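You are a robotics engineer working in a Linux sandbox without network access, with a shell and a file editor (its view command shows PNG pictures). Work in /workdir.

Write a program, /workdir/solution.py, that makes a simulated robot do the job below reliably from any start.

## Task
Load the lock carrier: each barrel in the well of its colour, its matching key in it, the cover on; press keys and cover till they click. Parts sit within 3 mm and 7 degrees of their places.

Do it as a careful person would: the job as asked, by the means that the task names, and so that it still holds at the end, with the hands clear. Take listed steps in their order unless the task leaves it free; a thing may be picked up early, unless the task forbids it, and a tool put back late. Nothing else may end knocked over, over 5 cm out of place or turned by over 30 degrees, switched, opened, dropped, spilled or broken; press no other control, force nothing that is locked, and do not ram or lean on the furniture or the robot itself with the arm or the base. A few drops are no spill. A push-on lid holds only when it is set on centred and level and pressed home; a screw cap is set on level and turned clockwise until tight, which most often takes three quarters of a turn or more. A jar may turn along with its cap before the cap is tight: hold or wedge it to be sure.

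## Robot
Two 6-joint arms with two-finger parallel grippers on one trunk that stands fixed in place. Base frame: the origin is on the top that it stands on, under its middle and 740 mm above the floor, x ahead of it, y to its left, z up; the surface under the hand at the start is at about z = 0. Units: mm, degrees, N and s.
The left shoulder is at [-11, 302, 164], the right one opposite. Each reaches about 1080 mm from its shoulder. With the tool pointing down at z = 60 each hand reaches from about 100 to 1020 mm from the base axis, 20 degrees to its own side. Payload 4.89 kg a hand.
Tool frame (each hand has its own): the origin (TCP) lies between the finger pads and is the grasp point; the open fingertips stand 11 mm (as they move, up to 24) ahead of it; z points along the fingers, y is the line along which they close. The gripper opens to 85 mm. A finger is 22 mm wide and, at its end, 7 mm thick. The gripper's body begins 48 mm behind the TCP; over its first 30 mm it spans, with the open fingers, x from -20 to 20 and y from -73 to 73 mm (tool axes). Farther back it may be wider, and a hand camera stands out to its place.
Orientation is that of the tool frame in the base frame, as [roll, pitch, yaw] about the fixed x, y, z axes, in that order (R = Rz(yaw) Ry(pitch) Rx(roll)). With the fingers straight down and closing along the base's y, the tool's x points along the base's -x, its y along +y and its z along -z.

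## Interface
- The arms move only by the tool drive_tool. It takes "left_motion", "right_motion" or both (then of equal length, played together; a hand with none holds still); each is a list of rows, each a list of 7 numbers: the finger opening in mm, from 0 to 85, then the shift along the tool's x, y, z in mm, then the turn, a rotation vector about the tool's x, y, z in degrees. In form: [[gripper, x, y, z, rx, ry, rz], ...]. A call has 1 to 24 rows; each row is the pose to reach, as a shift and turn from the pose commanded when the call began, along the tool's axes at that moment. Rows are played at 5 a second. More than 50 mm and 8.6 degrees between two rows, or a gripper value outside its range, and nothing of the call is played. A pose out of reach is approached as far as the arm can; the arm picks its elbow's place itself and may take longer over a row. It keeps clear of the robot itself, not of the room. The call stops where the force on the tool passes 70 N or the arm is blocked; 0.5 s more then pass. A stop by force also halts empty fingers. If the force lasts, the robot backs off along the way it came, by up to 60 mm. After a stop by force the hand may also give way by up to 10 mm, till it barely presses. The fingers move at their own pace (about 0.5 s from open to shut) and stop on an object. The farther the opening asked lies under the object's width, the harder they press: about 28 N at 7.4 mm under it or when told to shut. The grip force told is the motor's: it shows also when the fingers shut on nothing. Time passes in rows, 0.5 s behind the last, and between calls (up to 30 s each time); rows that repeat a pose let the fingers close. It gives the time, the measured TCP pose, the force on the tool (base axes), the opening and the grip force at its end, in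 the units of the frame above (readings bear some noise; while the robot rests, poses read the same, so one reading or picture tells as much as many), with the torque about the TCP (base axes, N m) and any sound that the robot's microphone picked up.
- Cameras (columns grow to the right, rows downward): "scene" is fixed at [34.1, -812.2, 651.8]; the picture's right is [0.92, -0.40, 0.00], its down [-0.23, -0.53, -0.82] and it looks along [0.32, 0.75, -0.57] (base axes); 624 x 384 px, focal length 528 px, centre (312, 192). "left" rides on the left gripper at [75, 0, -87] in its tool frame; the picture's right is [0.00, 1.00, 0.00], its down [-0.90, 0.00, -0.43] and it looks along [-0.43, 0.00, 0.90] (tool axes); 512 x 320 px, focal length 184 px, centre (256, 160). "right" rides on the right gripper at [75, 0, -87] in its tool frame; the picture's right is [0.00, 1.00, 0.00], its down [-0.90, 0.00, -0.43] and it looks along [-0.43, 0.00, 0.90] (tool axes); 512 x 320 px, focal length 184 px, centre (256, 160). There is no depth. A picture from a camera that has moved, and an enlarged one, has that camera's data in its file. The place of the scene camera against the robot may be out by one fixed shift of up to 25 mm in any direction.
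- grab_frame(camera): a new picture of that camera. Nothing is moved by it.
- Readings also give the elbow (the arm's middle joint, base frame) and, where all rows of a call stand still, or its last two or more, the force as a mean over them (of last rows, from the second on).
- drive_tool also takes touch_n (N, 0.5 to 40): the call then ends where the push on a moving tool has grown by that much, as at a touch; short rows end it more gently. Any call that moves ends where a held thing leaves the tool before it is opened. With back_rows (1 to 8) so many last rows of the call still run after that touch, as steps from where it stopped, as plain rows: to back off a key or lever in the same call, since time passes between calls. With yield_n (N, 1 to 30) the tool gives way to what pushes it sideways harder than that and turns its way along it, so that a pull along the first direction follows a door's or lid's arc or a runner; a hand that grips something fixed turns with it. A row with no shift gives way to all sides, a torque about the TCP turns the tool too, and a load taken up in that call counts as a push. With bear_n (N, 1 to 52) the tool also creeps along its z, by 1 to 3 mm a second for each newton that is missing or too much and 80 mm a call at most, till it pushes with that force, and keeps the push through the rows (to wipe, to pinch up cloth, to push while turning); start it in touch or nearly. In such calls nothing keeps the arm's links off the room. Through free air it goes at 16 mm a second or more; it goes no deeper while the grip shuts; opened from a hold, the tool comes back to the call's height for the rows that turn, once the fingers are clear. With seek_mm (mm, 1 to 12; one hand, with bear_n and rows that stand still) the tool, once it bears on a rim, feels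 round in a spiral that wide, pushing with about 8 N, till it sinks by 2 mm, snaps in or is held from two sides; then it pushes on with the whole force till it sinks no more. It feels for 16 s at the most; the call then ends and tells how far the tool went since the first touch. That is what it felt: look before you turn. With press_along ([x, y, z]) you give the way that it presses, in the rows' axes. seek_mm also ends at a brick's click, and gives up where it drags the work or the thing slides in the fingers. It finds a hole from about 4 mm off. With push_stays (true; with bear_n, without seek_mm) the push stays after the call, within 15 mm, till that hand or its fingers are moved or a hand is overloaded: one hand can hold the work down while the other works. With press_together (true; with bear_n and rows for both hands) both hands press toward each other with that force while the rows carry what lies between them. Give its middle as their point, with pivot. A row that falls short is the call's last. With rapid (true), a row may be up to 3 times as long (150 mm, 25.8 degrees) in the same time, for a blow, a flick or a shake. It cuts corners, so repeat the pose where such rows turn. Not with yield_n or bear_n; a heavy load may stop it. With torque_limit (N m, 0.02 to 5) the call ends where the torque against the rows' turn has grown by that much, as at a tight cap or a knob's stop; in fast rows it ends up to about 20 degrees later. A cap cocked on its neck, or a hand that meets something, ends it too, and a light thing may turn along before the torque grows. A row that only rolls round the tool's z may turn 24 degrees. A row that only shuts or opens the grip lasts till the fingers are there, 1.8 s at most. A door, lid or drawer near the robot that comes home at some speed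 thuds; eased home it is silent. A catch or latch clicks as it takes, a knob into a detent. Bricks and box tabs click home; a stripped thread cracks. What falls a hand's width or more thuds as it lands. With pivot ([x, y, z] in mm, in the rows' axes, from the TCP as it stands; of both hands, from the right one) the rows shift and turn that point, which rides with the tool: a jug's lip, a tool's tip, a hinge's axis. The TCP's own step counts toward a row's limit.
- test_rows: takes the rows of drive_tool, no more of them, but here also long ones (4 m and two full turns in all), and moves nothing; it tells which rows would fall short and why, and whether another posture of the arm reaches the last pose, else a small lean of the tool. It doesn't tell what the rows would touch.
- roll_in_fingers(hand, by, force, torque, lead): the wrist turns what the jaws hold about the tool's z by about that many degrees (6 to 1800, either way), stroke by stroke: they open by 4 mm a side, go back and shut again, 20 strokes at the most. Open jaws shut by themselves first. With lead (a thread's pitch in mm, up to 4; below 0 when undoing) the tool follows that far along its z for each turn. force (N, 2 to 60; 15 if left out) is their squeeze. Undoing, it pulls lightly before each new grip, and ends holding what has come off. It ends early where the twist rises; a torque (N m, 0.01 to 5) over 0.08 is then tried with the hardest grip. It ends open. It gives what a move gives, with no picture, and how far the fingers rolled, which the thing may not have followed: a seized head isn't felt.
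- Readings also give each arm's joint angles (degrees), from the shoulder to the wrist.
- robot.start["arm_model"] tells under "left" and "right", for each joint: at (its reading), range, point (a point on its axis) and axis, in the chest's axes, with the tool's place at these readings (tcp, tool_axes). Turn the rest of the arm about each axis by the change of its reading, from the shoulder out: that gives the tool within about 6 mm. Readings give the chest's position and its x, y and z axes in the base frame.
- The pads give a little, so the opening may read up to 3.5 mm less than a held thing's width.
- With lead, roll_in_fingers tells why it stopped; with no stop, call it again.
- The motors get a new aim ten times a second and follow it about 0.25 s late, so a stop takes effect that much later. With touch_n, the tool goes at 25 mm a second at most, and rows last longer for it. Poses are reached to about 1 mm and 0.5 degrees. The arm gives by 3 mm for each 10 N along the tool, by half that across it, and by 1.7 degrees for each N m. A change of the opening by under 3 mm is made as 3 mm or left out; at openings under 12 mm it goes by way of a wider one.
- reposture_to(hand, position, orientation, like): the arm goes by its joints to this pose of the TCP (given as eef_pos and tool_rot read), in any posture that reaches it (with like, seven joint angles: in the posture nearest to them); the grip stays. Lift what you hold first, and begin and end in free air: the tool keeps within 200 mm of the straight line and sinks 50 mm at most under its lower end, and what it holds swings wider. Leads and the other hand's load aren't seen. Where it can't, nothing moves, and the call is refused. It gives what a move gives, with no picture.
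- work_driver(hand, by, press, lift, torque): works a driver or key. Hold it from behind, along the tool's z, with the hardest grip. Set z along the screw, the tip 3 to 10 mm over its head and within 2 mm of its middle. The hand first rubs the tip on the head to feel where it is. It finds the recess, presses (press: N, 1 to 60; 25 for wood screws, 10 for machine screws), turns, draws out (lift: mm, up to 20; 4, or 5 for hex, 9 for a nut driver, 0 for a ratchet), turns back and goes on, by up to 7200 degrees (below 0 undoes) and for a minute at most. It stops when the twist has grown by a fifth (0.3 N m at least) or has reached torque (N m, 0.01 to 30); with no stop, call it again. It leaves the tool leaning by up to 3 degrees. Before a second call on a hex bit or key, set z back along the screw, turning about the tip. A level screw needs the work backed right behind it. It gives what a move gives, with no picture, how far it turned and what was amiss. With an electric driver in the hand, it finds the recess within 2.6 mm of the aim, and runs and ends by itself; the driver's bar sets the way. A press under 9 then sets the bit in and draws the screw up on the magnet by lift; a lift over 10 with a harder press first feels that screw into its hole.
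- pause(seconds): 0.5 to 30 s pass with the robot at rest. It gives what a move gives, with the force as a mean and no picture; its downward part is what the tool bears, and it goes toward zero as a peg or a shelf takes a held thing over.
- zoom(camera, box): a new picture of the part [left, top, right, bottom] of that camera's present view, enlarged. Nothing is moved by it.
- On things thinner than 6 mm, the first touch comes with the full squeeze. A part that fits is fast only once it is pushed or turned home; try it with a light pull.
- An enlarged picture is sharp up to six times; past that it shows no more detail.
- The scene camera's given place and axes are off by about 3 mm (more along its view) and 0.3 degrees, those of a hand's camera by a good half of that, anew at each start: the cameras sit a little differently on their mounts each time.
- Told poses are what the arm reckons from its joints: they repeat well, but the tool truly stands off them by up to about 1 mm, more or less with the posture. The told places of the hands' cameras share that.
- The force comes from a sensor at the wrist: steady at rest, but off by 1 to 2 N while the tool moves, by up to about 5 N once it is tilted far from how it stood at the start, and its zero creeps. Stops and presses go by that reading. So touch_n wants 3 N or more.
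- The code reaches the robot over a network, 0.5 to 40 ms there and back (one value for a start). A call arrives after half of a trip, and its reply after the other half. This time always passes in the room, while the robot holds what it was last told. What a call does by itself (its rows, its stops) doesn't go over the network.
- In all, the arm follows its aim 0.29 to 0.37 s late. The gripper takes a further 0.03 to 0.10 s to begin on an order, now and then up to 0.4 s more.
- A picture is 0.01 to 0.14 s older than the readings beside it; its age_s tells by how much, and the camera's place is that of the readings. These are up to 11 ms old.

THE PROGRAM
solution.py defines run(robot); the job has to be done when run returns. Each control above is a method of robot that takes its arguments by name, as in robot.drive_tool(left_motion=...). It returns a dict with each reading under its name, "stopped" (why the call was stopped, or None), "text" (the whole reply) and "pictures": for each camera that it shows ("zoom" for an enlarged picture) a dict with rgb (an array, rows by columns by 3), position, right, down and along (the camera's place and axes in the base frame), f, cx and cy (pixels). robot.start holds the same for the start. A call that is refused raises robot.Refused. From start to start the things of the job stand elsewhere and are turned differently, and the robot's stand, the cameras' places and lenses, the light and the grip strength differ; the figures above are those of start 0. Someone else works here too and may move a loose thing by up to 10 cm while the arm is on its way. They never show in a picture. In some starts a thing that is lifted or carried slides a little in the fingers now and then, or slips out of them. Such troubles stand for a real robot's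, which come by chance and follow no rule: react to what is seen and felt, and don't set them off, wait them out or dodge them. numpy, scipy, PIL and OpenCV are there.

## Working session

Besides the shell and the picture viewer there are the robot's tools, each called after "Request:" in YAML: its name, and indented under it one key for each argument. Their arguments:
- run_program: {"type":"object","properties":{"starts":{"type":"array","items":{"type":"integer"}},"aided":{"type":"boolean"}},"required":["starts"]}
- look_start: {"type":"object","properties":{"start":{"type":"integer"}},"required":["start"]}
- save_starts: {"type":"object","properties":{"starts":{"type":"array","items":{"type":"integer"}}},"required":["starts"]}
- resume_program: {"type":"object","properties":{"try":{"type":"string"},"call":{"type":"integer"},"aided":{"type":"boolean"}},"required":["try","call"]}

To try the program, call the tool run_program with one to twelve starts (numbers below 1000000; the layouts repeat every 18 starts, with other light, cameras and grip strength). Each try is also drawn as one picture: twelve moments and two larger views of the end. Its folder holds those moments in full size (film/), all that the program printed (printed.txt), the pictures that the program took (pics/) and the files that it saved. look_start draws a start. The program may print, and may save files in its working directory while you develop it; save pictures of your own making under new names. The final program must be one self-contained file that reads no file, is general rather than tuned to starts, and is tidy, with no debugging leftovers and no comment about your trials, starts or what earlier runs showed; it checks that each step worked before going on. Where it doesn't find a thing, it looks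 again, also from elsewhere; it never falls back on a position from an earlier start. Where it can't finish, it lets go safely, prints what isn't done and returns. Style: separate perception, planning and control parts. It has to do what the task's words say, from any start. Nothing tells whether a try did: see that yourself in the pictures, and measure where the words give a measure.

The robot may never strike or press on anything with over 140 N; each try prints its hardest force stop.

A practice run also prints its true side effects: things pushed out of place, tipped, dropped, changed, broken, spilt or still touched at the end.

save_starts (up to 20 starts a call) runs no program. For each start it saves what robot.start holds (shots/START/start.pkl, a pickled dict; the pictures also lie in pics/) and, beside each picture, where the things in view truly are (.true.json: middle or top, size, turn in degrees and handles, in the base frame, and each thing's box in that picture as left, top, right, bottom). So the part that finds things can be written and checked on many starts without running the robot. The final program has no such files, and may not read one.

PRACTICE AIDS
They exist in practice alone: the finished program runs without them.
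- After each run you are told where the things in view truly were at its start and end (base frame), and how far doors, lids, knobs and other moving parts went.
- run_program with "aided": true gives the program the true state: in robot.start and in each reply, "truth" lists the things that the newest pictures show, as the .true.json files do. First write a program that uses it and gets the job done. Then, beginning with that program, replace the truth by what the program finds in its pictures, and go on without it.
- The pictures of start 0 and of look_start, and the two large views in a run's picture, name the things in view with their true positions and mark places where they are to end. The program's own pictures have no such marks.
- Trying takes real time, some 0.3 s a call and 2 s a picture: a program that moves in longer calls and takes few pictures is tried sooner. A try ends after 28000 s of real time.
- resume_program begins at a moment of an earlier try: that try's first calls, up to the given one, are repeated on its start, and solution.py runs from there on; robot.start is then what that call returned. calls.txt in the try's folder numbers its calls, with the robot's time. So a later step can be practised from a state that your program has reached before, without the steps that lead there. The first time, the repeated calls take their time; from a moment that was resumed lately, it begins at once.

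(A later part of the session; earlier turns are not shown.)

```bash
cd /workdir && cat src/h_lookout.py
```

```text
# ======================================================================================
# Control: looking
# ======================================================================================

# Points of the table to look at from above, and the hand's heading there. The first three cover it.
STATIONS = [(340, -60, 0), (320, 190, 0), (320, -290, 0), (200, 100, 90), (200, -160, -90), (440, 300, 60),
            (440, -350, -60), (430, 0, 180), (280, 330, -60), (280, -380, 60), (300, 0, 90)]


class Lookout:
    """Takes the cameras to where they can see, and keeps the scene up to date."""

    def __init__(self, scene, crew):
        self.scene, self.crew = scene, crew

    def stand(self, hands, point, distance, slant, facing):
        """Bring the camera of one of the hands over a point. Gives that hand, or None."""
        for hand in hands:
            for tool in self.crew.planner.viewpoints(hand, point, distance, slant, facing)[:3]:
                with contextlib.suppress(Trouble):
                    self.crew.travel(hand, tool, hand.opening if hand.load else 85)
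                    return hand
        return None

    def overlook(self, x, y, facing):
        """Look down on a stretch of the table and see to the large things. Gives the hand that looks, or None."""
        scene, hand = self.scene, self.stand(self.crew.by_readiness(), (x, y, 0), 450, 9.5, facing)
        if hand is not None:
            wide = hand.overview(balance=True)
            self.review(wide)
            self.find_carrier(hand, wide)
            if scene.leaflet is None:
                scene.leaflet = search_leaflet(wide)
            if scene.board is None and scene.carrier is not None and hand.eye.calibrated:
                scene.board = search_board(wide, scene.carrier)
        return hand

    def visit(self, x, y, facing):
        """Search a stretch of the table for whatever is missing or unsure."""
        hand = self.overlook(x, y, facing)
        for side in (1, -1) if hand else ():
            self.identify(hand, hand.view((x, y, 0) + side * 105 * unit(hand.tool[:3, 0] * (1, 1, 0)), 290), SURE_FIT)

    def survey(self):
        """Find the carrier and all the things."""
        for station in STATIONS:
            hand = self.overlook(*station)
            if self.scene.carrier is not None:
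                break
        else:
            raise Trouble("the carrier is nowhere to be seen")
        self.calibrate(hand)
        for k, station in enumerate(STATIONS):
            if k < 3 or any(thing.pose is None for thing in self.scene.things):
                self.visit(*station)

    def find(self, thing, near):
        """Find a thing again that was last seen near a point."""
        if np.linalg.norm((near - self.scene.seats(thing)[0, :3, 3])[:2]) < 100 and self.look_at_seat(thing):
            return
        nearby = [(*near[:2], facing) for facing in (0, 100, -100)]
        for station in nearby + STATIONS:
            self.visit(*station)
            if thing.merit > SURE_FIT:
                return
        if thing.pose is None and not self.look_at_seat(thing):
            raise Trouble("it is nowhere to be seen")

    def look_at_seat(self, thing):
        """Whether a thing is seen in its seat from either long side of the carrier."""
        for turn in (0, 180):
            seat = self.scene.seats(thing)[0]
            point = carry(seat, thing.kind.anchor)
            hand = self.stand(self.crew.by_readiness(), point, 210, 40, heading(seat[:3, 1]) + turn)
            if hand is not None:
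                with contextlib.suppress(Trouble):
                    self.follow_carrier(hand, seat[:3, 3])
                    if self.in_seat(hand, thing):
                        return True
        return False

    def find_carrier(self, hand, wide):
        """Search a wide view for the carrier, unless it is where it was."""
        scene = self.scene
        if scene.carrier is not None:
            area, share = paint_share(wide, CARRIER, "label", scene.carrier)
            if area < 1500 or share > 0.35:
                return
        rough = search_carrier(wide, scene.others())
        if rough is not None:
            close = hand.view(rough[:3, 3], 330)
            carrier = search_carrier(close, scene.others())
            wells = carrier is not None and (scene.wells or read_wells(close, carrier))
            if wells:
                scene.move_carrier(carrier)
                scene.wells = wells

    def review(self, wide):
        """Forget what a wide view shows to have been moved."""
        scene = self.scene
        for thing in scene.things:
            if thing.pose is not None and not thing.seated and is_gone(wide, thing, scene):
                thing.forget()
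        if scene.leaflet is not None and leaflet_shows(wide, scene.leaflet) is False:
            moved = search_leaflet(wide)
            scene.leaflet = scene.leaflet if moved is None else moved
        if scene.board is not None:
            area, share = paint_share(wide, BOARD, "dark", scene.board)
            moved = search_board(wide, scene.carrier) if area > 15000 and share < 0.7 else None
            if moved is not None and paint_share(wide, BOARD, "dark", moved)[1] > share + 0.12:
                scene.board = moved

    def identify(self, hand, view, enough):
        """Look closely at each unexplained patch that has the colour of a thing whose fit isn't good enough."""
        for colour in ("maroon", *COLOURS):
            things = [thing for thing in self.scene.things if thing.colour == colour and not thing.seated and thing is not hand.load]
            view.blank(colour, self.scene.fixtures(colour))
            for pixel in view.blobs(colour, 35, *things[0].kind.patch)[:10] if things else []:
                if any(thing.merit < enough for thing in things) and not self.scene.explains(view, pixel, colour, enough):
                    thing, fit = self.examine(hand, things, view.meet(pixel, 35))
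                    if fit.merit > max(FAIR_FIT, thing.merit):
                        self.scene.place(thing, fit)

    def examine(self, hand, things, point):
        """Which of some things of one colour fits best about a point, and that fit."""
        kind, colour = things[0].kind, things[0].colour
        view = hand.view(point, kind.search_span)
        view.blank(colour, self.scene.fixtures(colour))
        pixels = [pixel for pixel in view.blobs(colour, point[2], *kind.patch)
                  if np.linalg.norm(view.meet(pixel, point[2]) - point) < 0.25 * kind.search_span][:3]
        return max(((thing, recognise(view, thing, pixels, self.scene)) for thing in things), key=lambda pair: pair[1].merit)

    def inspect(self, hand, thing):
        """From just above a thing: measure it, and see that its neighbours are where they were."""
        point = carry(thing.pose, thing.kind.anchor)
        wide = hand.overview()
        self.review(wide)
        self.find_carrier(hand, wide)
        self.identify(hand, wide, FAIR_FIT)
        point = point if thing.pose is None else carry(thing.pose, thing.kind.anchor)
        fit = self.examine(hand, [thing], point)[1]
        if fit.merit < FAIR_FIT:
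            thing.forget()
            raise Trouble("it is no longer where it was")
        self.scene.place(thing, fit)

    def calibrate(self, hand):
        """Learn how a camera sits on its mount from three views of the carrier."""
        scene = self.scene
        for turn in (0, 25, -25):
            if hand.eye.calibrated:
                return
            views = []
            for facing in (-80, 0, 80):
                if self.stand([hand], scene.carrier[:3, 3], 270, 15, facing + turn):
                    if not views:
                        self.find_carrier(hand, hand.overview(balance=True))
                    views.append(hand.view(scene.carrier[:3, 3], 240))
            if len(views) > 1:
                error, carrier, mismatch = calibrate(views, scene.carrier, scene.others())
                if mismatch < 0.35:
                    hand.eye.error, hand.eye.calibrated = error, True
                    scene.move_carrier(on_floor(carrier))

    @staticmethod
    def in_hand(hand):
        """Measure how the load lies in the fingers. Where it is hard to see, the grasp itself has to tell."""
        thing = hand.load
        view = hand.view(carry(hand.tool @ hand.gripped, thing.kind.held_point), thing.kind.held_span)
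        fit, slid = fit_held(view, thing, hand.gripped)
        hand.held = inverse(view.tool) @ fit.pose if fit.merit > FAIR_FIT else hand.gripped
        if slid and fit.merit > FINE_FIT:
            hand.gripped = hand.held

    def follow_carrier(self, hand, point):
        """Measure the carrier round a point, and search for it if it is not where it was."""
        scene, view = self.scene, hand.view(point, 130)
        others = scene.others(hand.load) + ([(hand.load.shape, hand.tool @ hand.held)] if hand.load else [])
        carrier = follow_carrier(view, scene.carrier, others)
        if carrier is None:
            carrier = search_carrier(hand.overview(), others)
        for facing in (0, 60, -60):
            if carrier is None and self.stand([hand], scene.carrier[:3, 3], 400, 0, facing):
                carrier = search_carrier(hand.view(scene.carrier[:3, 3], 420), scene.others(hand.load))
        if carrier is None:
            raise Trouble("the carrier is no longer where it was")
        scene.move_carrier(carrier)

    def in_seat(self, hand, thing):
        """Whether a thing is seen in its seat from where the hand is."""
        view = hand.view(carry(self.scene.seats(thing)[0], thing.kind.anchor), thing.kind.held_span)
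        fit = fit_seated(view, thing, self.scene)
        self.scene.place(thing, fit)
        if fit.merit < (FAIR_FIT if thing.clicked else SEATED_FIT) or not self.scene.sits(thing, ENTERED):
            thing.forget()
        return thing.pose is not None
```

```bash
cd /workdir && cat src/i_job.py
```

```text
# ======================================================================================
# Control: taking, placing and pressing
# ======================================================================================

LOW_HOVER = 27.0
SEEK_WIDTHS = (3, 4, 5)
# The forces that are tried in turn till a thing clicks: while it is held, and with the fingertips.
HELD_PRESSES = {"barrel": (), "key": (14, 24, 34), "cover": (14, 24, 34, 48)}
FINGER_PRESSES = {"barrel": (15,), "key": (15, 30, 42, 52), "cover": (15, 30, 42, 52)}
EASED_PRESS = 2


class Worker:
    """The skills of the job."""

    def __init__(self, scene, crew, lookout):
        self.scene, self.crew, self.lookout, self.planner = scene, crew, lookout, crew.planner

    def approach(self, thing, plan):
        """Bring a hand just above a thing, measured from there. Gives the move that the plan then has for it."""
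        hand = None
        for _ in range(6):
            move = plan(thing)
            if move is None:
                raise HemmedIn("no hand can take it where it is")
            above = backed(thing.pose @ move.grasp, LOOK_BACK)
            if move.hand is hand and is_near(hand.tool, above, 25, 16):
                return move
            hand = move.hand
            self.lookout.calibrate(hand)
            with blamed_on(hand, backed(above, -LOOK_BACK)):
                self.crew.travel(hand, above, move.opening)
            self.lookout.inspect(hand, thing)
        raise Trouble("it does not keep still")

    def rehearse(self, thing, move):
        """Ask the robot, before the thing is touched, whether the whole move is within reach."""
        hand, tool, lift = move.hand, thing.pose @ move.grasp, self.planner.lifting(thing, thing.pose, move)
        with blamed_on(hand, tool):
            hand.choose([[backed(tool, LOOK_BACK), tool, *lift]])
        with blamed_on(hand, move.goal @ move.grasp):
            hand.choose(self.planner.carrying(thing, thing.pose, move), [tool, *lift[1:]])

    def take(self, thing, move):
        """Grip a thing and lift it clear."""
        hand, pose, tool = move.hand, thing.pose, thing.pose @ move.grasp
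        hand.opening, lift = move.opening, self.planner.lifting(thing, pose, move)
        thing.forget()
        with blamed_on(hand, tool):
            hand.follow([backed(tool, LOOK_BACK), backed(tool, 32)], pace=0.6)
            blocked = hand.feel(tool) and not is_near(hand.tool, tool, 3, 3)
            if not blocked:
                hand.grip(0)
            if blocked or abs(hand.width - move.width + 1) > 3:
                hand.grip(move.opening)
                hand.follow([backed(tool, LOOK_BACK)], pace=0.5)
                raise Trouble("the fingers did not get hold of it")
        hand.load = thing
        hand.gripped = hand.held = inverse(hand.tool) @ pose
        hand.follow(lift[:1], pace=0.25)
        hand.follow(lift[1:], pace=0.6)
        self.check_grip(hand, move)

    @staticmethod
    def has_hold(hand, move):
        return hand.width > move.width - 4

    def check_grip(self, hand, move):
        if not self.has_hold(hand, move):
            raise Trouble("it slipped out of the fingers")

    def hover(self, hand, move):
        """Bring the load over its goal: high up if it comes from afar, else just over it. Gives whether it is low."""
        tool = move.goal @ inverse(hand.held)
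        over = raised(tool, hand.tool[2, 3] - tool[2, 3])
        low = is_near(hand.tool, over, 14, 16)
        with blamed_on(hand, tool):
            if low:
                hand.follow([over], pace=0.5)
                if hand.feel(raised(tool, LOW_HOVER)):
                    hand.follow([raised(hand.aim, 30)], pace=0.5)
                    self.check_grip(hand, move)
                    raise Trouble("it met something on the way down")
            else:
                self.carry_over(hand, move)
        self.check_grip(hand, move)
        return low

    def carry_over(self, hand, move):
        """Bring the load to high over its goal."""
        points = np.r_[hand_skin(round(move.width)), swept(load_points(hand.load.shape, hand.held))]
        self.crew.travel(hand, hoisted(move.goal @ inverse(hand.held), points, CRUISING_HEIGHTS[0]), 0)

    def line_up(self, hand, move):
        """Carry the load till it hangs just over its goal, both measured there. Gives the move as it then stands."""
        for count in range(8):
            low, before = self.hover(hand, move), move.goal @ inverse(hand.held)
            if count < 5:
                self.lookout.in_hand(hand)
            if move.home:
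                self.lookout.follow_carrier(hand, move.goal[:3, 3])
            move = self.planner.onward(hand, move)
            if move is None:
                raise Trouble("it cannot be set down as it lies in the fingers")
            tool = move.goal @ inverse(hand.held)
            if low and is_near(before, tool, 2.5, 3) and is_near(hand.tool, raised(tool, LOW_HOVER), 5, 4):
                hand.follow([raised(tool, LOW_HOVER)], pace=0.3)
                return move
        raise Trouble("it does not keep still")

    def deliver(self, hand, move):
        """Lower the load onto its spot or into its seat. Gives the move as it then stands."""
        for width in SEEK_WIDTHS:
            move = self.line_up(hand, move)
            tool = move.goal @ inverse(hand.held)
            hand.feel(raised(tool, -6))
            self.check_grip(hand, move)
            if move.home and (hand.tool - tool)[2, 3] > ENTERED:
                hand.press(8, seek_mm=width)
            if not move.home or (hand.tool - tool)[2, 3] <= ENTERED:
                return move
            hand.follow([raised(hand.aim, LOW_HOVER + 4 - (hand.tool - tool)[2, 3])], pace=0.3)
        hand.failures.append(tool)
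        raise Trouble("it does not go in")

    @staticmethod
    def press_home(hand, thing, forces, clicks):
        """Press harder and harder till more than so many clicks have been heard."""
        for force in forces:
            if hand.clicks == clicks:
                hand.press(force)
        if forces:
            hand.press(EASED_PRESS)
        thing.clicked = hand.clicks > clicks

    @staticmethod
    def let_go(hand, move):
        """Open the fingers and draw them back. What was to go home has yet to be seen there."""
        thing, hand.load = hand.load, None
        thing.pose = None if move.home else hand.tool @ hand.held
        hand.grip(opening_for(move.width, LEAVING_PLAY))
        hand.follow([backed(hand.aim, 25)], pace=0.25)
        hand.follow([backed(hand.aim, LOOK_BACK - 25)], pace=0.6)

    def put_down(self, hand, move):
        """Be rid of the load gently: on an open spot if that can be, else on whatever is under it."""
        with contextlib.suppress(Trouble):
            aside = self.planner.aside(hand, move) if self.has_hold(hand, move) else None
            if aside is not None:
                self.carry_over(hand, aside)
                move = aside
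        if self.has_hold(hand, move):
            hand.feel(raised(hand.tool, -hand.tool[2, 3]))
        if self.has_hold(hand, move):
            self.let_go(hand, move)
        hand.load = None

    def transfer(self, thing, plan):
        """Make one move with a thing. If that fails with the thing in the fingers, it is put down."""
        move = self.approach(thing, plan)
        self.rehearse(thing, move)
        hand, clicks = move.hand, move.hand.clicks
        try:
            self.take(thing, move)
            move = self.deliver(hand, move)
            self.press_home(hand, thing, HELD_PRESSES[thing.kind.name] if move.home else (), clicks)
            self.check_grip(hand, move)
            self.let_go(hand, move)
        finally:
            if hand.load:
                self.put_down(hand, move)
        if move.home and not self.lookout.in_seat(hand, thing):
            raise Trouble("it is not seen in its place")

    def make_room(self, thing):
        """Move the nearest loose neighbour of a thing out of the way."""
        point = carry(thing.pose, thing.shape.middle)
        loose = [other for other in self.scene.things if other is not thing and other.pose is not None and not other.seated]
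        for other in sorted(loose, key=lambda other: other.distance(point, other.pose)):
            if other.distance(point, other.pose) < NEIGHBOURHOOD:
                with contextlib.suppress(HemmedIn):
                    self.transfer(other, lambda neighbour: self.planner.clearing(neighbour, point))
                    return

    def push(self, thing):
        """Press a thing that sits in its seat home with the shut fingers."""
        top = carry(thing.pose, (0, 0, thing.shape.corners[:, 2].max()))
        tools = np.array([frame(top) @ spin(Z, heading(thing.pose[:3, 0]) + yaw) @ DOWN @ spin(Y, tilt) @ shift(0, 0, -fingertip(0))
                          for yaw, tilt in grid(range(0, 360, 90), (0, -15, 15))])
        for hand in self.crew.by_readiness():
            costs = stance_costs(self.planner.room(hand, thing), tools, 0, 0, 1.0) + sight_costs(hand, tools)
            if np.isfinite(costs).any():
                break
        else:
            raise Trouble("no hand can press it")
        tool, clicks = tools[costs.argmin()], hand.clicks
        self.crew.travel(hand, raised(tool, 25), 0)
        hand.feel(raised(tool, -6))
        self.press_home(hand, thing, FINGER_PRESSES[thing.kind.name], clicks)
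        thing.pushes += 1
        hand.follow([raised(hand.aim, 25), backed(tool, LOOK_BACK)], pace=0.5)
        hand.grip(40)
        if not self.lookout.in_seat(hand, thing):
            raise Trouble("it is not seen in its place")


# ======================================================================================
# The job
# ======================================================================================

ROUNDS, ATTEMPTS = 4, 12
MISHAPS = (Trouble, ArithmeticError, LookupError, TypeError, ValueError, cv2.error)


class Job:
    """Barrels, keys and cover, each in its turn and checked before the next."""

    def __init__(self, robot):
        self.scene = Scene()
        self.crew = Crew(robot, self.scene)
        self.lookout = Lookout(self.scene, self.crew)
        self.worker = Worker(self.scene, self.crew, self.lookout)

    def is_home(self, thing):
        """Whether a thing is seen in its seat and has clicked, or is seen all the way down and needs no more pressing."""
        if thing.pose is None:
            return False
        return self.scene.sits(thing, ENTERED) if thing.clicked else (
            self.scene.sits(thing, 3.0) and (thing.kind is BARRELS or thing.pushes >= 2))

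    def advance(self, thing):
        """Find a thing, move it or press it, whichever is due."""
        if thing.pose is None:
            self.lookout.find(thing, self.crew.by_readiness()[0].tool[:3, 3])
        elif self.scene.sits(thing, ENTERED) and thing.pushes < 3:
            self.worker.push(thing)
        else:
            thing.clicked, thing.pushes = False, 0
            self.worker.transfer(thing, self.crew.planner.plan)

    def free(self, thing):
        """Start afresh with a thing that had to wait: look at it anew, and make room round it if need be."""
        for hand in self.crew.hands:
            hand.failures.clear()
        if thing.pose is not None:
            place = thing.pose[:3, 3]
            thing.forget()
            self.lookout.find(thing, place)
            if not self.scene.sits(thing, ENTERED) and self.crew.planner.plan(thing) is None:
                self.worker.make_room(thing)

    def load(self, thing, again):
        """Try to get a thing home. One that is hemmed in waits till the others of its kind have been taken."""
        for attempt in range(ATTEMPTS):
            try:
                (self.free if again and attempt == 0 else self.advance)(thing)
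            except MISHAPS as mishap:
                print(f"{thing.name}: {mishap}")
                if isinstance(mishap, HemmedIn):
                    return
            if self.is_home(thing):
                thing.seated = True
                return

    def do(self):
        self.crew.rise()
        self.lookout.survey()
        for kind in (BARRELS, KEYS, COVERS):
            things = [thing for thing in self.scene.things if thing.kind is kind]
            for turn, thing in itertools.product(range(ROUNDS), things):
                if not thing.seated:
                    self.load(thing, again=turn > 0)
            if not all(thing.seated for thing in things):
                raise Trouble(f"a {kind.name} could not be put in its place")

    def finish(self):
        """Take the hands away and tell what is not done."""
        for hand in self.crew.hands:
            with contextlib.suppress(Trouble):
                self.crew.park(hand)
        left = [thing.name for thing in self.scene.things if not thing.seated]
        silent = [thing.name for thing in self.scene.things if thing.seated and thing.kind is not BARRELS and not thing.clicked]
        if left:
            print("Not done:", ", ".join(left))
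        if silent:
            print("Pressed home, but no click was heard:", ", ".join(silent))
        if not left and not silent:
            print("The carrier is loaded.")


def run(robot):
    job = Job(robot)
    try:
        job.do()
    except MISHAPS as mishap:
        print(f"Giving up: {mishap}")
    finally:
        job.finish()
```

```bash
cd /workdir && cat src/c_vision.py
```

```text
# ======================================================================================
# Perception: pictures
# ======================================================================================

PICTURE_SIZE = np.array([512, 320])
TABLE_TINT = np.exp([0.15, 0.0, -0.30])

# Hue (middle, half width) and saturation (rising from, to, falling from, to) in log-chroma.
PAINTS = {"red": (3, 22, 1.1, 1.7, 8, 9), "maroon": (11, 22, 0.6, 0.95, 1.65, 2.0),
          "purple": (64, 24, 0.5, 0.9, 8, 9), "blue": (119, 22, 0.45, 0.8, 8, 9),
          "green": (211, 35, 0.5, 0.9, 8, 9), "yellow": (277, 20, 1.15, 1.75, 8, 9),
          "brass": (283, 26, 0.45, 0.85, 1.4, 2.2), "table": (297, 30, 0.16, 0.24, 0.43, 0.52),
          "slate": (90, 22, 0.2, 0.32, 0.8, 1.1), "olive": (243, 18, 0.55, 0.85, 1.4, 1.8)}
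# What upright faces look like in the warm light that the table throws back, and how much that counts.
WARMED = {"white": ("table", 0.5), "blue": ("slate", 0.85), "green": ("olive", 0.85)}


def linear_light(rgb):
    return (np.asarray(rgb, np.float32) / 255) ** 2.2


def log_chroma(light):
    logs = np.log(cv2.GaussianBlur(light, (0, 0), 0.8) + 0.002)
    return logs[..., 0] - logs[..., 1], logs[..., 2] - logs[..., 1], logs.max(-1)


def camera_pose(picture):
    axes = np.array([picture["right"], picture["down"], picture["along"]], float).T
    return frame(picture["position"], Rotation.from_matrix(axes).as_matrix())


class Eye:
    """A hand's camera: its told mount, the error of that mount and its colour cast."""

    def __init__(self, picture, tool):
        self.mount = inverse(tool) @ camera_pose(picture)
        self.focal = picture["f"]
        self.error = np.zeros(6)
        self.calibrated = False
        self.cast = np.ones(3, np.float32)

    def balance(self, picture):
        """Take the colour cast from a wide picture in which the table is the largest beige thing."""
        red, blue, level = log_chroma(linear_light(picture["rgb"]))
        beige = (level > -2.2) & (level < -0.03) & (abs(red - 0.18) < 0.3) & (abs(blue + 0.42) < 0.3)
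        if beige.mean() < 0.05:
            return
        counts, reds, blues = np.histogram2d(red[beige], blue[beige], 30)
        row, column = np.unravel_index(ndimage.gaussian_filter(counts, 1).argmax(), counts.shape)
        beige &= (abs(red - reds[row]) < 0.06) & (abs(blue - blues[column]) < 0.06)
        self.cast = (np.exp([np.median(red[beige]), 0, np.median(blue[beige])]) / TABLE_TINT).astype(np.float32)


class View:
    """One picture of a hand's camera."""

    def __init__(self, eye, picture, opening):
        self.eye = eye
        self.told = camera_pose(picture)
        self.tool = self.told @ inverse(eye.mount)
        self.focal, self.centre = picture["f"], np.array([picture["cx"], picture["cy"]])
        self.light = linear_light(picture["rgb"]) / eye.cast
        self.size = np.array(self.light.shape[1::-1])
        self.hand = finger_solids(opening) + [PALM]
        red, blue, self.level = log_chroma(self.light)
        self.greenness = cv2.GaussianBlur(-red - 0.52 * blue, (0, 0), 1.0)
        self.glaring = np.asarray(picture["rgb"]).min(-1) > 244
        self.hue, self.saturation = np.degrees(np.arctan2(blue, red)), np.hypot(red, blue)
        self.free = ~self.covered([carry(self.tool, solid.corners) for solid in self.hand], 1 if eye.calibrated else 4)
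        self._maps, self.ignored = {}, {}
        table = self.free & (self._tinted("table") > 0.5) & (self.level > -2.5)
        self.level -= np.median(self.level[table]) if table.mean() > 0.03 else np.percentile(self.level, 99) - 0.3

    @property
    def pose(self):
        return self.told @ nudge(self.eye.error)

    @property
    def position(self):
        return self.pose[:3, 3]

    def project(self, points, pose=None):
        local = carry(inverse(self.pose if pose is None else pose), points)
        return self.centre + self.focal * local[..., :2] / np.maximum(local[..., 2:], 1.0)

    def meet(self, pixels, height):
        """Where the rays of these pixels meet a level plane."""
        pose, slopes = self.pose, (np.asarray(pixels, float) - self.centre) / self.focal
        rays = slopes @ pose[:3, :2].T + pose[:3, 2]
        return pose[:3, 3] + rays * ((height - pose[2, 3]) / np.minimum(rays[..., 2], -0.02))[..., None]

    def scale(self, point):
        """Pixels per mm at a point."""
        return self.focal / max(carry(inverse(self.pose), point)[2], 20.0)

    def covered(self, bodies, border):
        """The pixels that convex bodies (their corners) cover, with a border of some pixels."""
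        mask = np.zeros(self.light.shape[:2], np.uint8)
        for corners in bodies:
            outline = cv2.convexHull(np.clip(self.project(corners), -9999, 9999).astype(np.int32))
            cv2.fillConvexPoly(mask, outline, 1)
            cv2.polylines(mask, [outline], True, 1, int(2 * border) + 1)
        return mask > 0

    def blank(self, paint, bodies):
        """From now on, take no notice of a paint where these bodies (their corners) are."""
        if bodies:
            self.ignored[paint] = self.covered(bodies, 2.0 * self.scale(bodies[0][0]) + 1)
            kept = self.paint(paint) * ~self.ignored[paint]
            self._maps = {key: likeness for key, likeness in self._maps.items() if key[0] != paint} | {(paint, 0): kept}

    def _tinted(self, paint):
        hue, width, *steps = PAINTS[paint]
        away = np.abs((self.hue - hue + 180) % 360 - 180)
        return (ramp(away, width * 1.3, width * 0.7) * ramp(self.saturation, *steps[:2])
                * ramp(self.saturation, steps[3], steps[2]))

    def _likeness(self, paint):
        grey = ramp(self.saturation, 0.26, 0.15)
        if paint == "white":
            return np.maximum(grey * ramp(self.level, -1.1, -0.5), self.glaring)
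        if paint == "glass":
            return ramp(self.greenness, 0.05, 0.11) * ramp(self.greenness, 0.5, 0.35)
        if paint == "wood":
            return 1 - self.paint("dark")
        if paint == "print":
            return ramp(self.saturation, 0.26, 0.15) * ramp(self.level, -1.5, -1.0) * 0.5 + 0.5 * (1 - self.paint("table"))
        if paint == "steel":
            return grey * ramp(self.level, -1.9, -1.3)
        if paint == "dark":
            return ramp(self.saturation, 0.7, 0.4) * ramp(self.level, -0.9, -1.4)
        if paint == "hole":
            return np.maximum(ramp(self.level, -0.6, -1.3), 0.6 * self.paint("brass"))
        if paint == "label":
            return np.max([self.paint(colour) for colour in COLOURS], axis=0)
        if paint == "brass":
            return np.maximum(self._tinted(paint), 0.45 * ramp(self.level, -1.4, -2.0) * ramp(self.saturation, 1.0, 0.7))
        lit = ramp(self.level, -1.2, -0.8) if paint == "table" else ramp(self.level, -4.2, -3.4)
        return self._tinted(paint) * lit

    def paint(self, paint, blur=0):
        """How much each pixel looks like a paint, from 0 to 1."""
        if (paint, blur) not in self._maps:
            self._maps[paint, blur] = (cv2.GaussianBlur(self.paint(paint), (0, 0), blur) if blur
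                                       else self._likeness(paint).astype(np.float32))
        return self._maps[paint, blur]

    def lookup(self, points):
        """The rows and columns of points, and which of them are in the picture and beside the hand."""
        pixels = np.floor(self.project(points))
        inside = ((pixels >= 0) & (pixels < self.size)).all(-1)
        columns, rows = np.moveaxis(np.clip(pixels, 0, self.size - 1).astype(int), -1, 0)
        return rows, columns, inside & self.free[rows, columns]

    def hidden(self, points, others, grown=0.6):
        """Which points lie behind the hand or behind the other things (shape and pose)."""
        behind = np.zeros(len(points), bool)
        bodies = [(self.hand, self.tool, 0.3)]
        bodies += [(shape.opaque, pose, grown) for shape, pose in others]
        for solids, pose, margin in bodies:
            local, eye = carry(inverse(pose), points), carry(inverse(pose), self.position)
            for solid in solids:
                behind |= solid.hides(local, eye, margin)
        return behind

    def blobs(self, paint, height, least, most):
        """The middles (pixels) of the patches of a paint whose area, at that height, is in range."""
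        mask = ((self.paint(paint) > 0.5) & self.free).astype(np.uint8)
        _, _, stats, middles = cv2.connectedComponentsWithStats(mask)
        found = []
        for pixels, middle in zip(stats[1:, cv2.CC_STAT_AREA], middles[1:] + 0.5):
            place = self.meet(middle, height)
            if pixels >= 5 and on_table(place) and least < pixels / self.scale(place) ** 2 < most:
                found.append((pixels, middle))
        return [middle for _, middle in sorted(found, key=lambda item: -item[0])[:25]]


def on_table(point):
    """Whether a point is in the stretch of table that the hands work on."""
    return 0 < point[0] < 640 and abs(point[1]) < 560


# ======================================================================================
# Perception: matching shapes by their paints
# ======================================================================================

PAINT_WEIGHTS = {"own": 1.0, "brass": 0.6, "hole": 1.5, "steel": 0.1, "dark": 0.3, "label": 1.5,
                 "glass": 0.08, "wood": 0.3, "print": 1.0, "table": 1.0}


def paint_areas(view, shape, colour, poses, count=None):
    """For each paint and pose: the area that should show in the view, and the part that does."""
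    points, normals = carry(poses, shape.points[:count]), shape.normals[:count] @ poses[:, :3, :3].transpose(0, 2, 1)
    rows, columns, seen = view.lookup(points)
    shown = shape.areas[:count] * seen * np.maximum(dot(normals, unit(view.position - points)), 0)
    shown *= len(shape.points) / points.shape[1]
    blur = round(0.25 * shape.spacing * view.scale(points[0, 0]))
    areas = {}
    for paint in set(shape.paints[:count]):
        part, name = shape.paints[:count] == paint, colour if paint == "own" else paint
        pixels = rows[:, part], columns[:, part]
        heeded = shown[:, part] * ~view.ignored[name][pixels] if name in view.ignored else shown[:, part]
        likeness = view.paint(name, blur)[pixels]
        if name in WARMED:
            tint, weight = WARMED[name]
            likeness = np.maximum(likeness, weight * (normals[:, part, 2] < 0.5) * view.paint(tint, blur)[pixels])
        areas[paint] = heeded.sum(1), (heeded * likeness).sum(1)
    return areas


def paint_score(view, shape, colour, poses, count=None):
    """For each pose: the area that bears the right paint less the area that doesn't."""
    return np.concatenate([sum(PAINT_WEIGHTS[paint] * (right - 0.42 * shown) for paint, (shown, right)
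                               in paint_areas(view, shape, colour, poses[k:k + 300], count).items())
                           for k in range(0, len(poses), 300)])


def paint_share(view, shape, paint, pose):
    """The area of a paint that should show, and the share of it that does."""
    shown, right = paint_areas(view, shape, "white", pose[None])[paint]
    return shown[0], right[0] / max(shown[0], 1e-6)


def own_areas(view, shape, colour, pose):
    """The area of a thing's own colour: as it should show, as it does, and as there is round about."""
    shown, right = paint_areas(view, shape, colour, pose[None])["own"]
    corners = carry(pose, np.concatenate([solid.corners for solid in shape.solids if solid.paint == "own"]))
    scale = view.scale(corners.mean(0))
    return shown[0], right[0], view.paint(colour)[view.covered([corners], 5 * scale) & view.free].sum() / scale ** 2


def improve(view, shape, colour, pose, spread, pivot=None, rounds=7, count=700):
    """The best pose near the given one. The spread is along and about the axes of a pivot frame."""
    random = np.random.default_rng(1)
    pivot = frame(carry(pose, shape.middle)) if pivot is None else pivot
    mean, spread = np.zeros(6), np.asarray(spread, float)
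    for _ in range(rounds):
        steps = mean + spread * random.standard_normal((90, 6))
        steps[0] = mean
        moves = np.tile(np.eye(4), (len(steps), 1, 1))
        moves[:, :3, :3], moves[:, :3, 3] = Rotation.from_rotvec(np.radians(steps[:, 3:])).as_matrix(), steps[:, :3]
        best = steps[np.argsort(-paint_score(view, shape, colour, pivot @ moves @ inverse(pivot) @ pose, count))[:12]]
        mean, spread = best[:6].mean(0), 0.3 * spread + 0.8 * best.std(0)
    return pivot @ nudge(mean) @ inverse(pivot) @ pose


def guesses_at(view, pixel, anchor, rests, step):
    """Every resting pose and heading that puts the anchor point of a shape on the ray of a pixel."""
    turns = spread_out(np.zeros((1, 3)), np.arange(0, 360, step))
    poses = (turns[None] @ np.array(rests)[:, None]).reshape(-1, 4, 4)
    anchors = carry(poses, [anchor])[:, 0]
    poses[:, :3, 3] += view.meet(np.tile(pixel, (len(poses), 1)), anchors[:, 2]) - anchors
    return poses


def best_guesses(view, shape, colour, guesses, keep, spread=(3, 3, 0, 0, 0, 9), count=450):
    """The most promising of many poses, each improved on the table's plane, the best first."""
    chosen = []
    for index in np.argsort(-paint_score(view, shape, colour, guesses, count))[:40 * keep]:
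        gaps = [apart(guesses[index], other) for other in chosen]
        if len(chosen) < keep and all(distance > 8 or angle > 35 for distance, angle in gaps):
            chosen.append(guesses[index])
    improved = np.array([improve(view, shape, colour, pose, spread, rounds=6, count=count) for pose in chosen])
    return improved[np.argsort(-paint_score(view, shape, colour, improved))]


# ======================================================================================
# Perception: measuring shapes by their edges
# ======================================================================================

READINGS_PER_VIEW, EDGE_ERROR = 16, 0.2


class Trace:
    """Where the edges of a shape lie in a view, searched within a reach (mm) of a guess."""

    def __init__(self, view, shape, pose, reach, others=()):
        self.view = view
        shown = shape.visible_edges(carry(inverse(pose), view.position))
        world = carry(pose, shape.edge_points[shown])
        pixels = view.project(world)
        along = view.project(world + 0.1 * shape.edge_tangents[shown] @ pose[:3, :3].T) - pixels
        self.scale = view.scale(carry(pose, shape.middle))
        keep = ((pixels > 4) & (pixels < view.size - 4)).all(1) & ~view.hidden(world, others)
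        keep &= np.linalg.norm(along, axis=1) > 0.02 * self.scale
        self.points, pixels, along = shape.edge_points[shown][keep], pixels[keep], unit(along[keep])
        self.normals = along[:, ::-1] * (1, -1)
        self.reach = max(reach * self.scale, 1.6)
        offsets, self.weights = self._search(pixels, along) if keep.any() else (np.zeros(0), np.zeros(0))
        self.pixels = pixels + offsets[:, None] * self.normals

    def _search(self, pixels, along):
        steps = np.arange(-np.ceil(self.reach) - 4, np.ceil(self.reach) + 4.1, 0.5)
        lines = pixels[:, None] + steps[:, None] * self.normals[:, None] - 0.5
        profile = np.mean([cv2.remap(self.view.light, (lines + side * along[:, None]).astype(np.float32), None,
                                     cv2.INTER_CUBIC, borderMode=cv2.BORDER_REPLICATE) for side in (-1, 0, 1)], axis=0)
        slope = np.linalg.norm(ndimage.gaussian_filter1d(profile, 1.8, axis=1, order=1), axis=2)
        brightness = np.linalg.norm(ndimage.gaussian_filter1d(profile, 4, axis=1), axis=2)
        contrast = slope / (brightness + 0.03)
        peak = (slope > np.roll(slope, 1, 1)) & (slope >= np.roll(slope, -1, 1)) & (np.abs(steps) <= self.reach)
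        merit = peak * np.sqrt(contrast) * np.exp(-0.7 * (steps / self.reach) ** 2)
        rows, best = np.arange(len(pixels)), merit.argmax(1).clip(1, len(steps) - 2)
        before, at, after = (slope[rows, best + k] for k in (-1, 0, 1))
        fine = np.clip(0.25 * (before - after) / np.minimum(before - 2 * at + after, -1e-9), -0.5, 0.5)
        return steps[best] + fine, peak[rows, best] * ramp(contrast[rows, best], 0.008, 0.04)

    def misses(self, pose, camera=None):
        return ((self.view.project(carry(pose, self.points), camera) - self.pixels) * self.normals).sum(1)

    def residuals(self, pose):
        """Robust misses in units of their likely error. A whole view counts as a few independent readings."""
        width = max(self.reach / 4, 0.5)
        misses = self.misses(pose) / width
        worth = self.weights * READINGS_PER_VIEW / max(self.weights.sum(), 60)
        return np.sign(misses) * np.sqrt(np.log1p(misses ** 2) * worth) * width / max(EDGE_ERROR * self.scale, 0.35)

    def support(self, pose):
        """The share of the edge points that have an edge of the picture on them."""
        close = np.abs(self.misses(pose)) < max(0.8, 0.2 * self.scale)
        return float(np.sum(close & (self.weights > 0.2)) / max(len(close), 20))


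def measure(view, shape, pose, spread, pivot=None, expected=None, reaches=(2.2, 1.3, 0.8, 0.5), others=()):
    """The pose that fits the edges best, and their support.

    The spread tells how far the pose is likely to be from the expected one, along and about
    the axes of a pivot frame.
    """
    expected = pose if expected is None else expected
    pivot = frame(carry(expected, shape.middle)) if pivot is None else pivot
    rest = inverse(pivot) @ expected
    step = offset(pivot, pose @ inverse(rest))
    for reach in reaches:
        trace = Trace(view, shape, pivot @ nudge(step) @ rest, reach, others)

        def residuals(trial):
            return np.r_[trace.residuals(pivot @ nudge(trial - 100) @ rest), (trial - 100) / spread]

        step = least_squares(residuals, step + 100, method="lm", diff_step=1e-6, xtol=1e-5, max_nfev=90).x - 100
    pose = pivot @ nudge(step) @ rest
    return pose, trace.support(pose)


def calibrate(views, carrier, others):
    """The error of a camera's mount and the carrier's pose that make views of it agree, and their mismatch (mm)."""
    poses = [measure(view, CARRIER, improve(view, CARRIER, None, carrier, (2, 2, 0, 0, 0, 0.7), count=2500),
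                     (9, 9, 9, 2, 2, 3), reaches=(2.5, 1.3, 0.7), others=others)[0] for view in views]
    traces = [Trace(view, CARRIER, pose, 0.7, others) for view, pose in zip(views, poses)]
    weights = [0.3 * trace.weights * (np.abs(trace.misses(pose)) < 1) for trace, pose in zip(traces, poses)]
    carrier = on_floor(carrier)

    def misses(trial):
        return [trace.misses(carrier @ nudge(trial[6:]), trace.view.told @ nudge(trial[:6])) for trace in traces]

    def residuals(trial):
        likely = (2, 2, 2, 0.25, 0.25, 0.25, 9, 9, 0.7, 0.1, 0.1, 5)
        return np.concatenate([miss * weight for miss, weight in zip(misses(trial), weights)] + [trial / likely])

    solution = least_squares(residuals, np.zeros(12), method="lm").x
    mismatch = max(np.median(np.abs(miss)) / trace.scale if len(miss) > 40 else np.inf
                   for miss, trace in zip(misses(solution), traces))
    return solution[:6], carrier @ nudge(solution[6:]), mismatch
```

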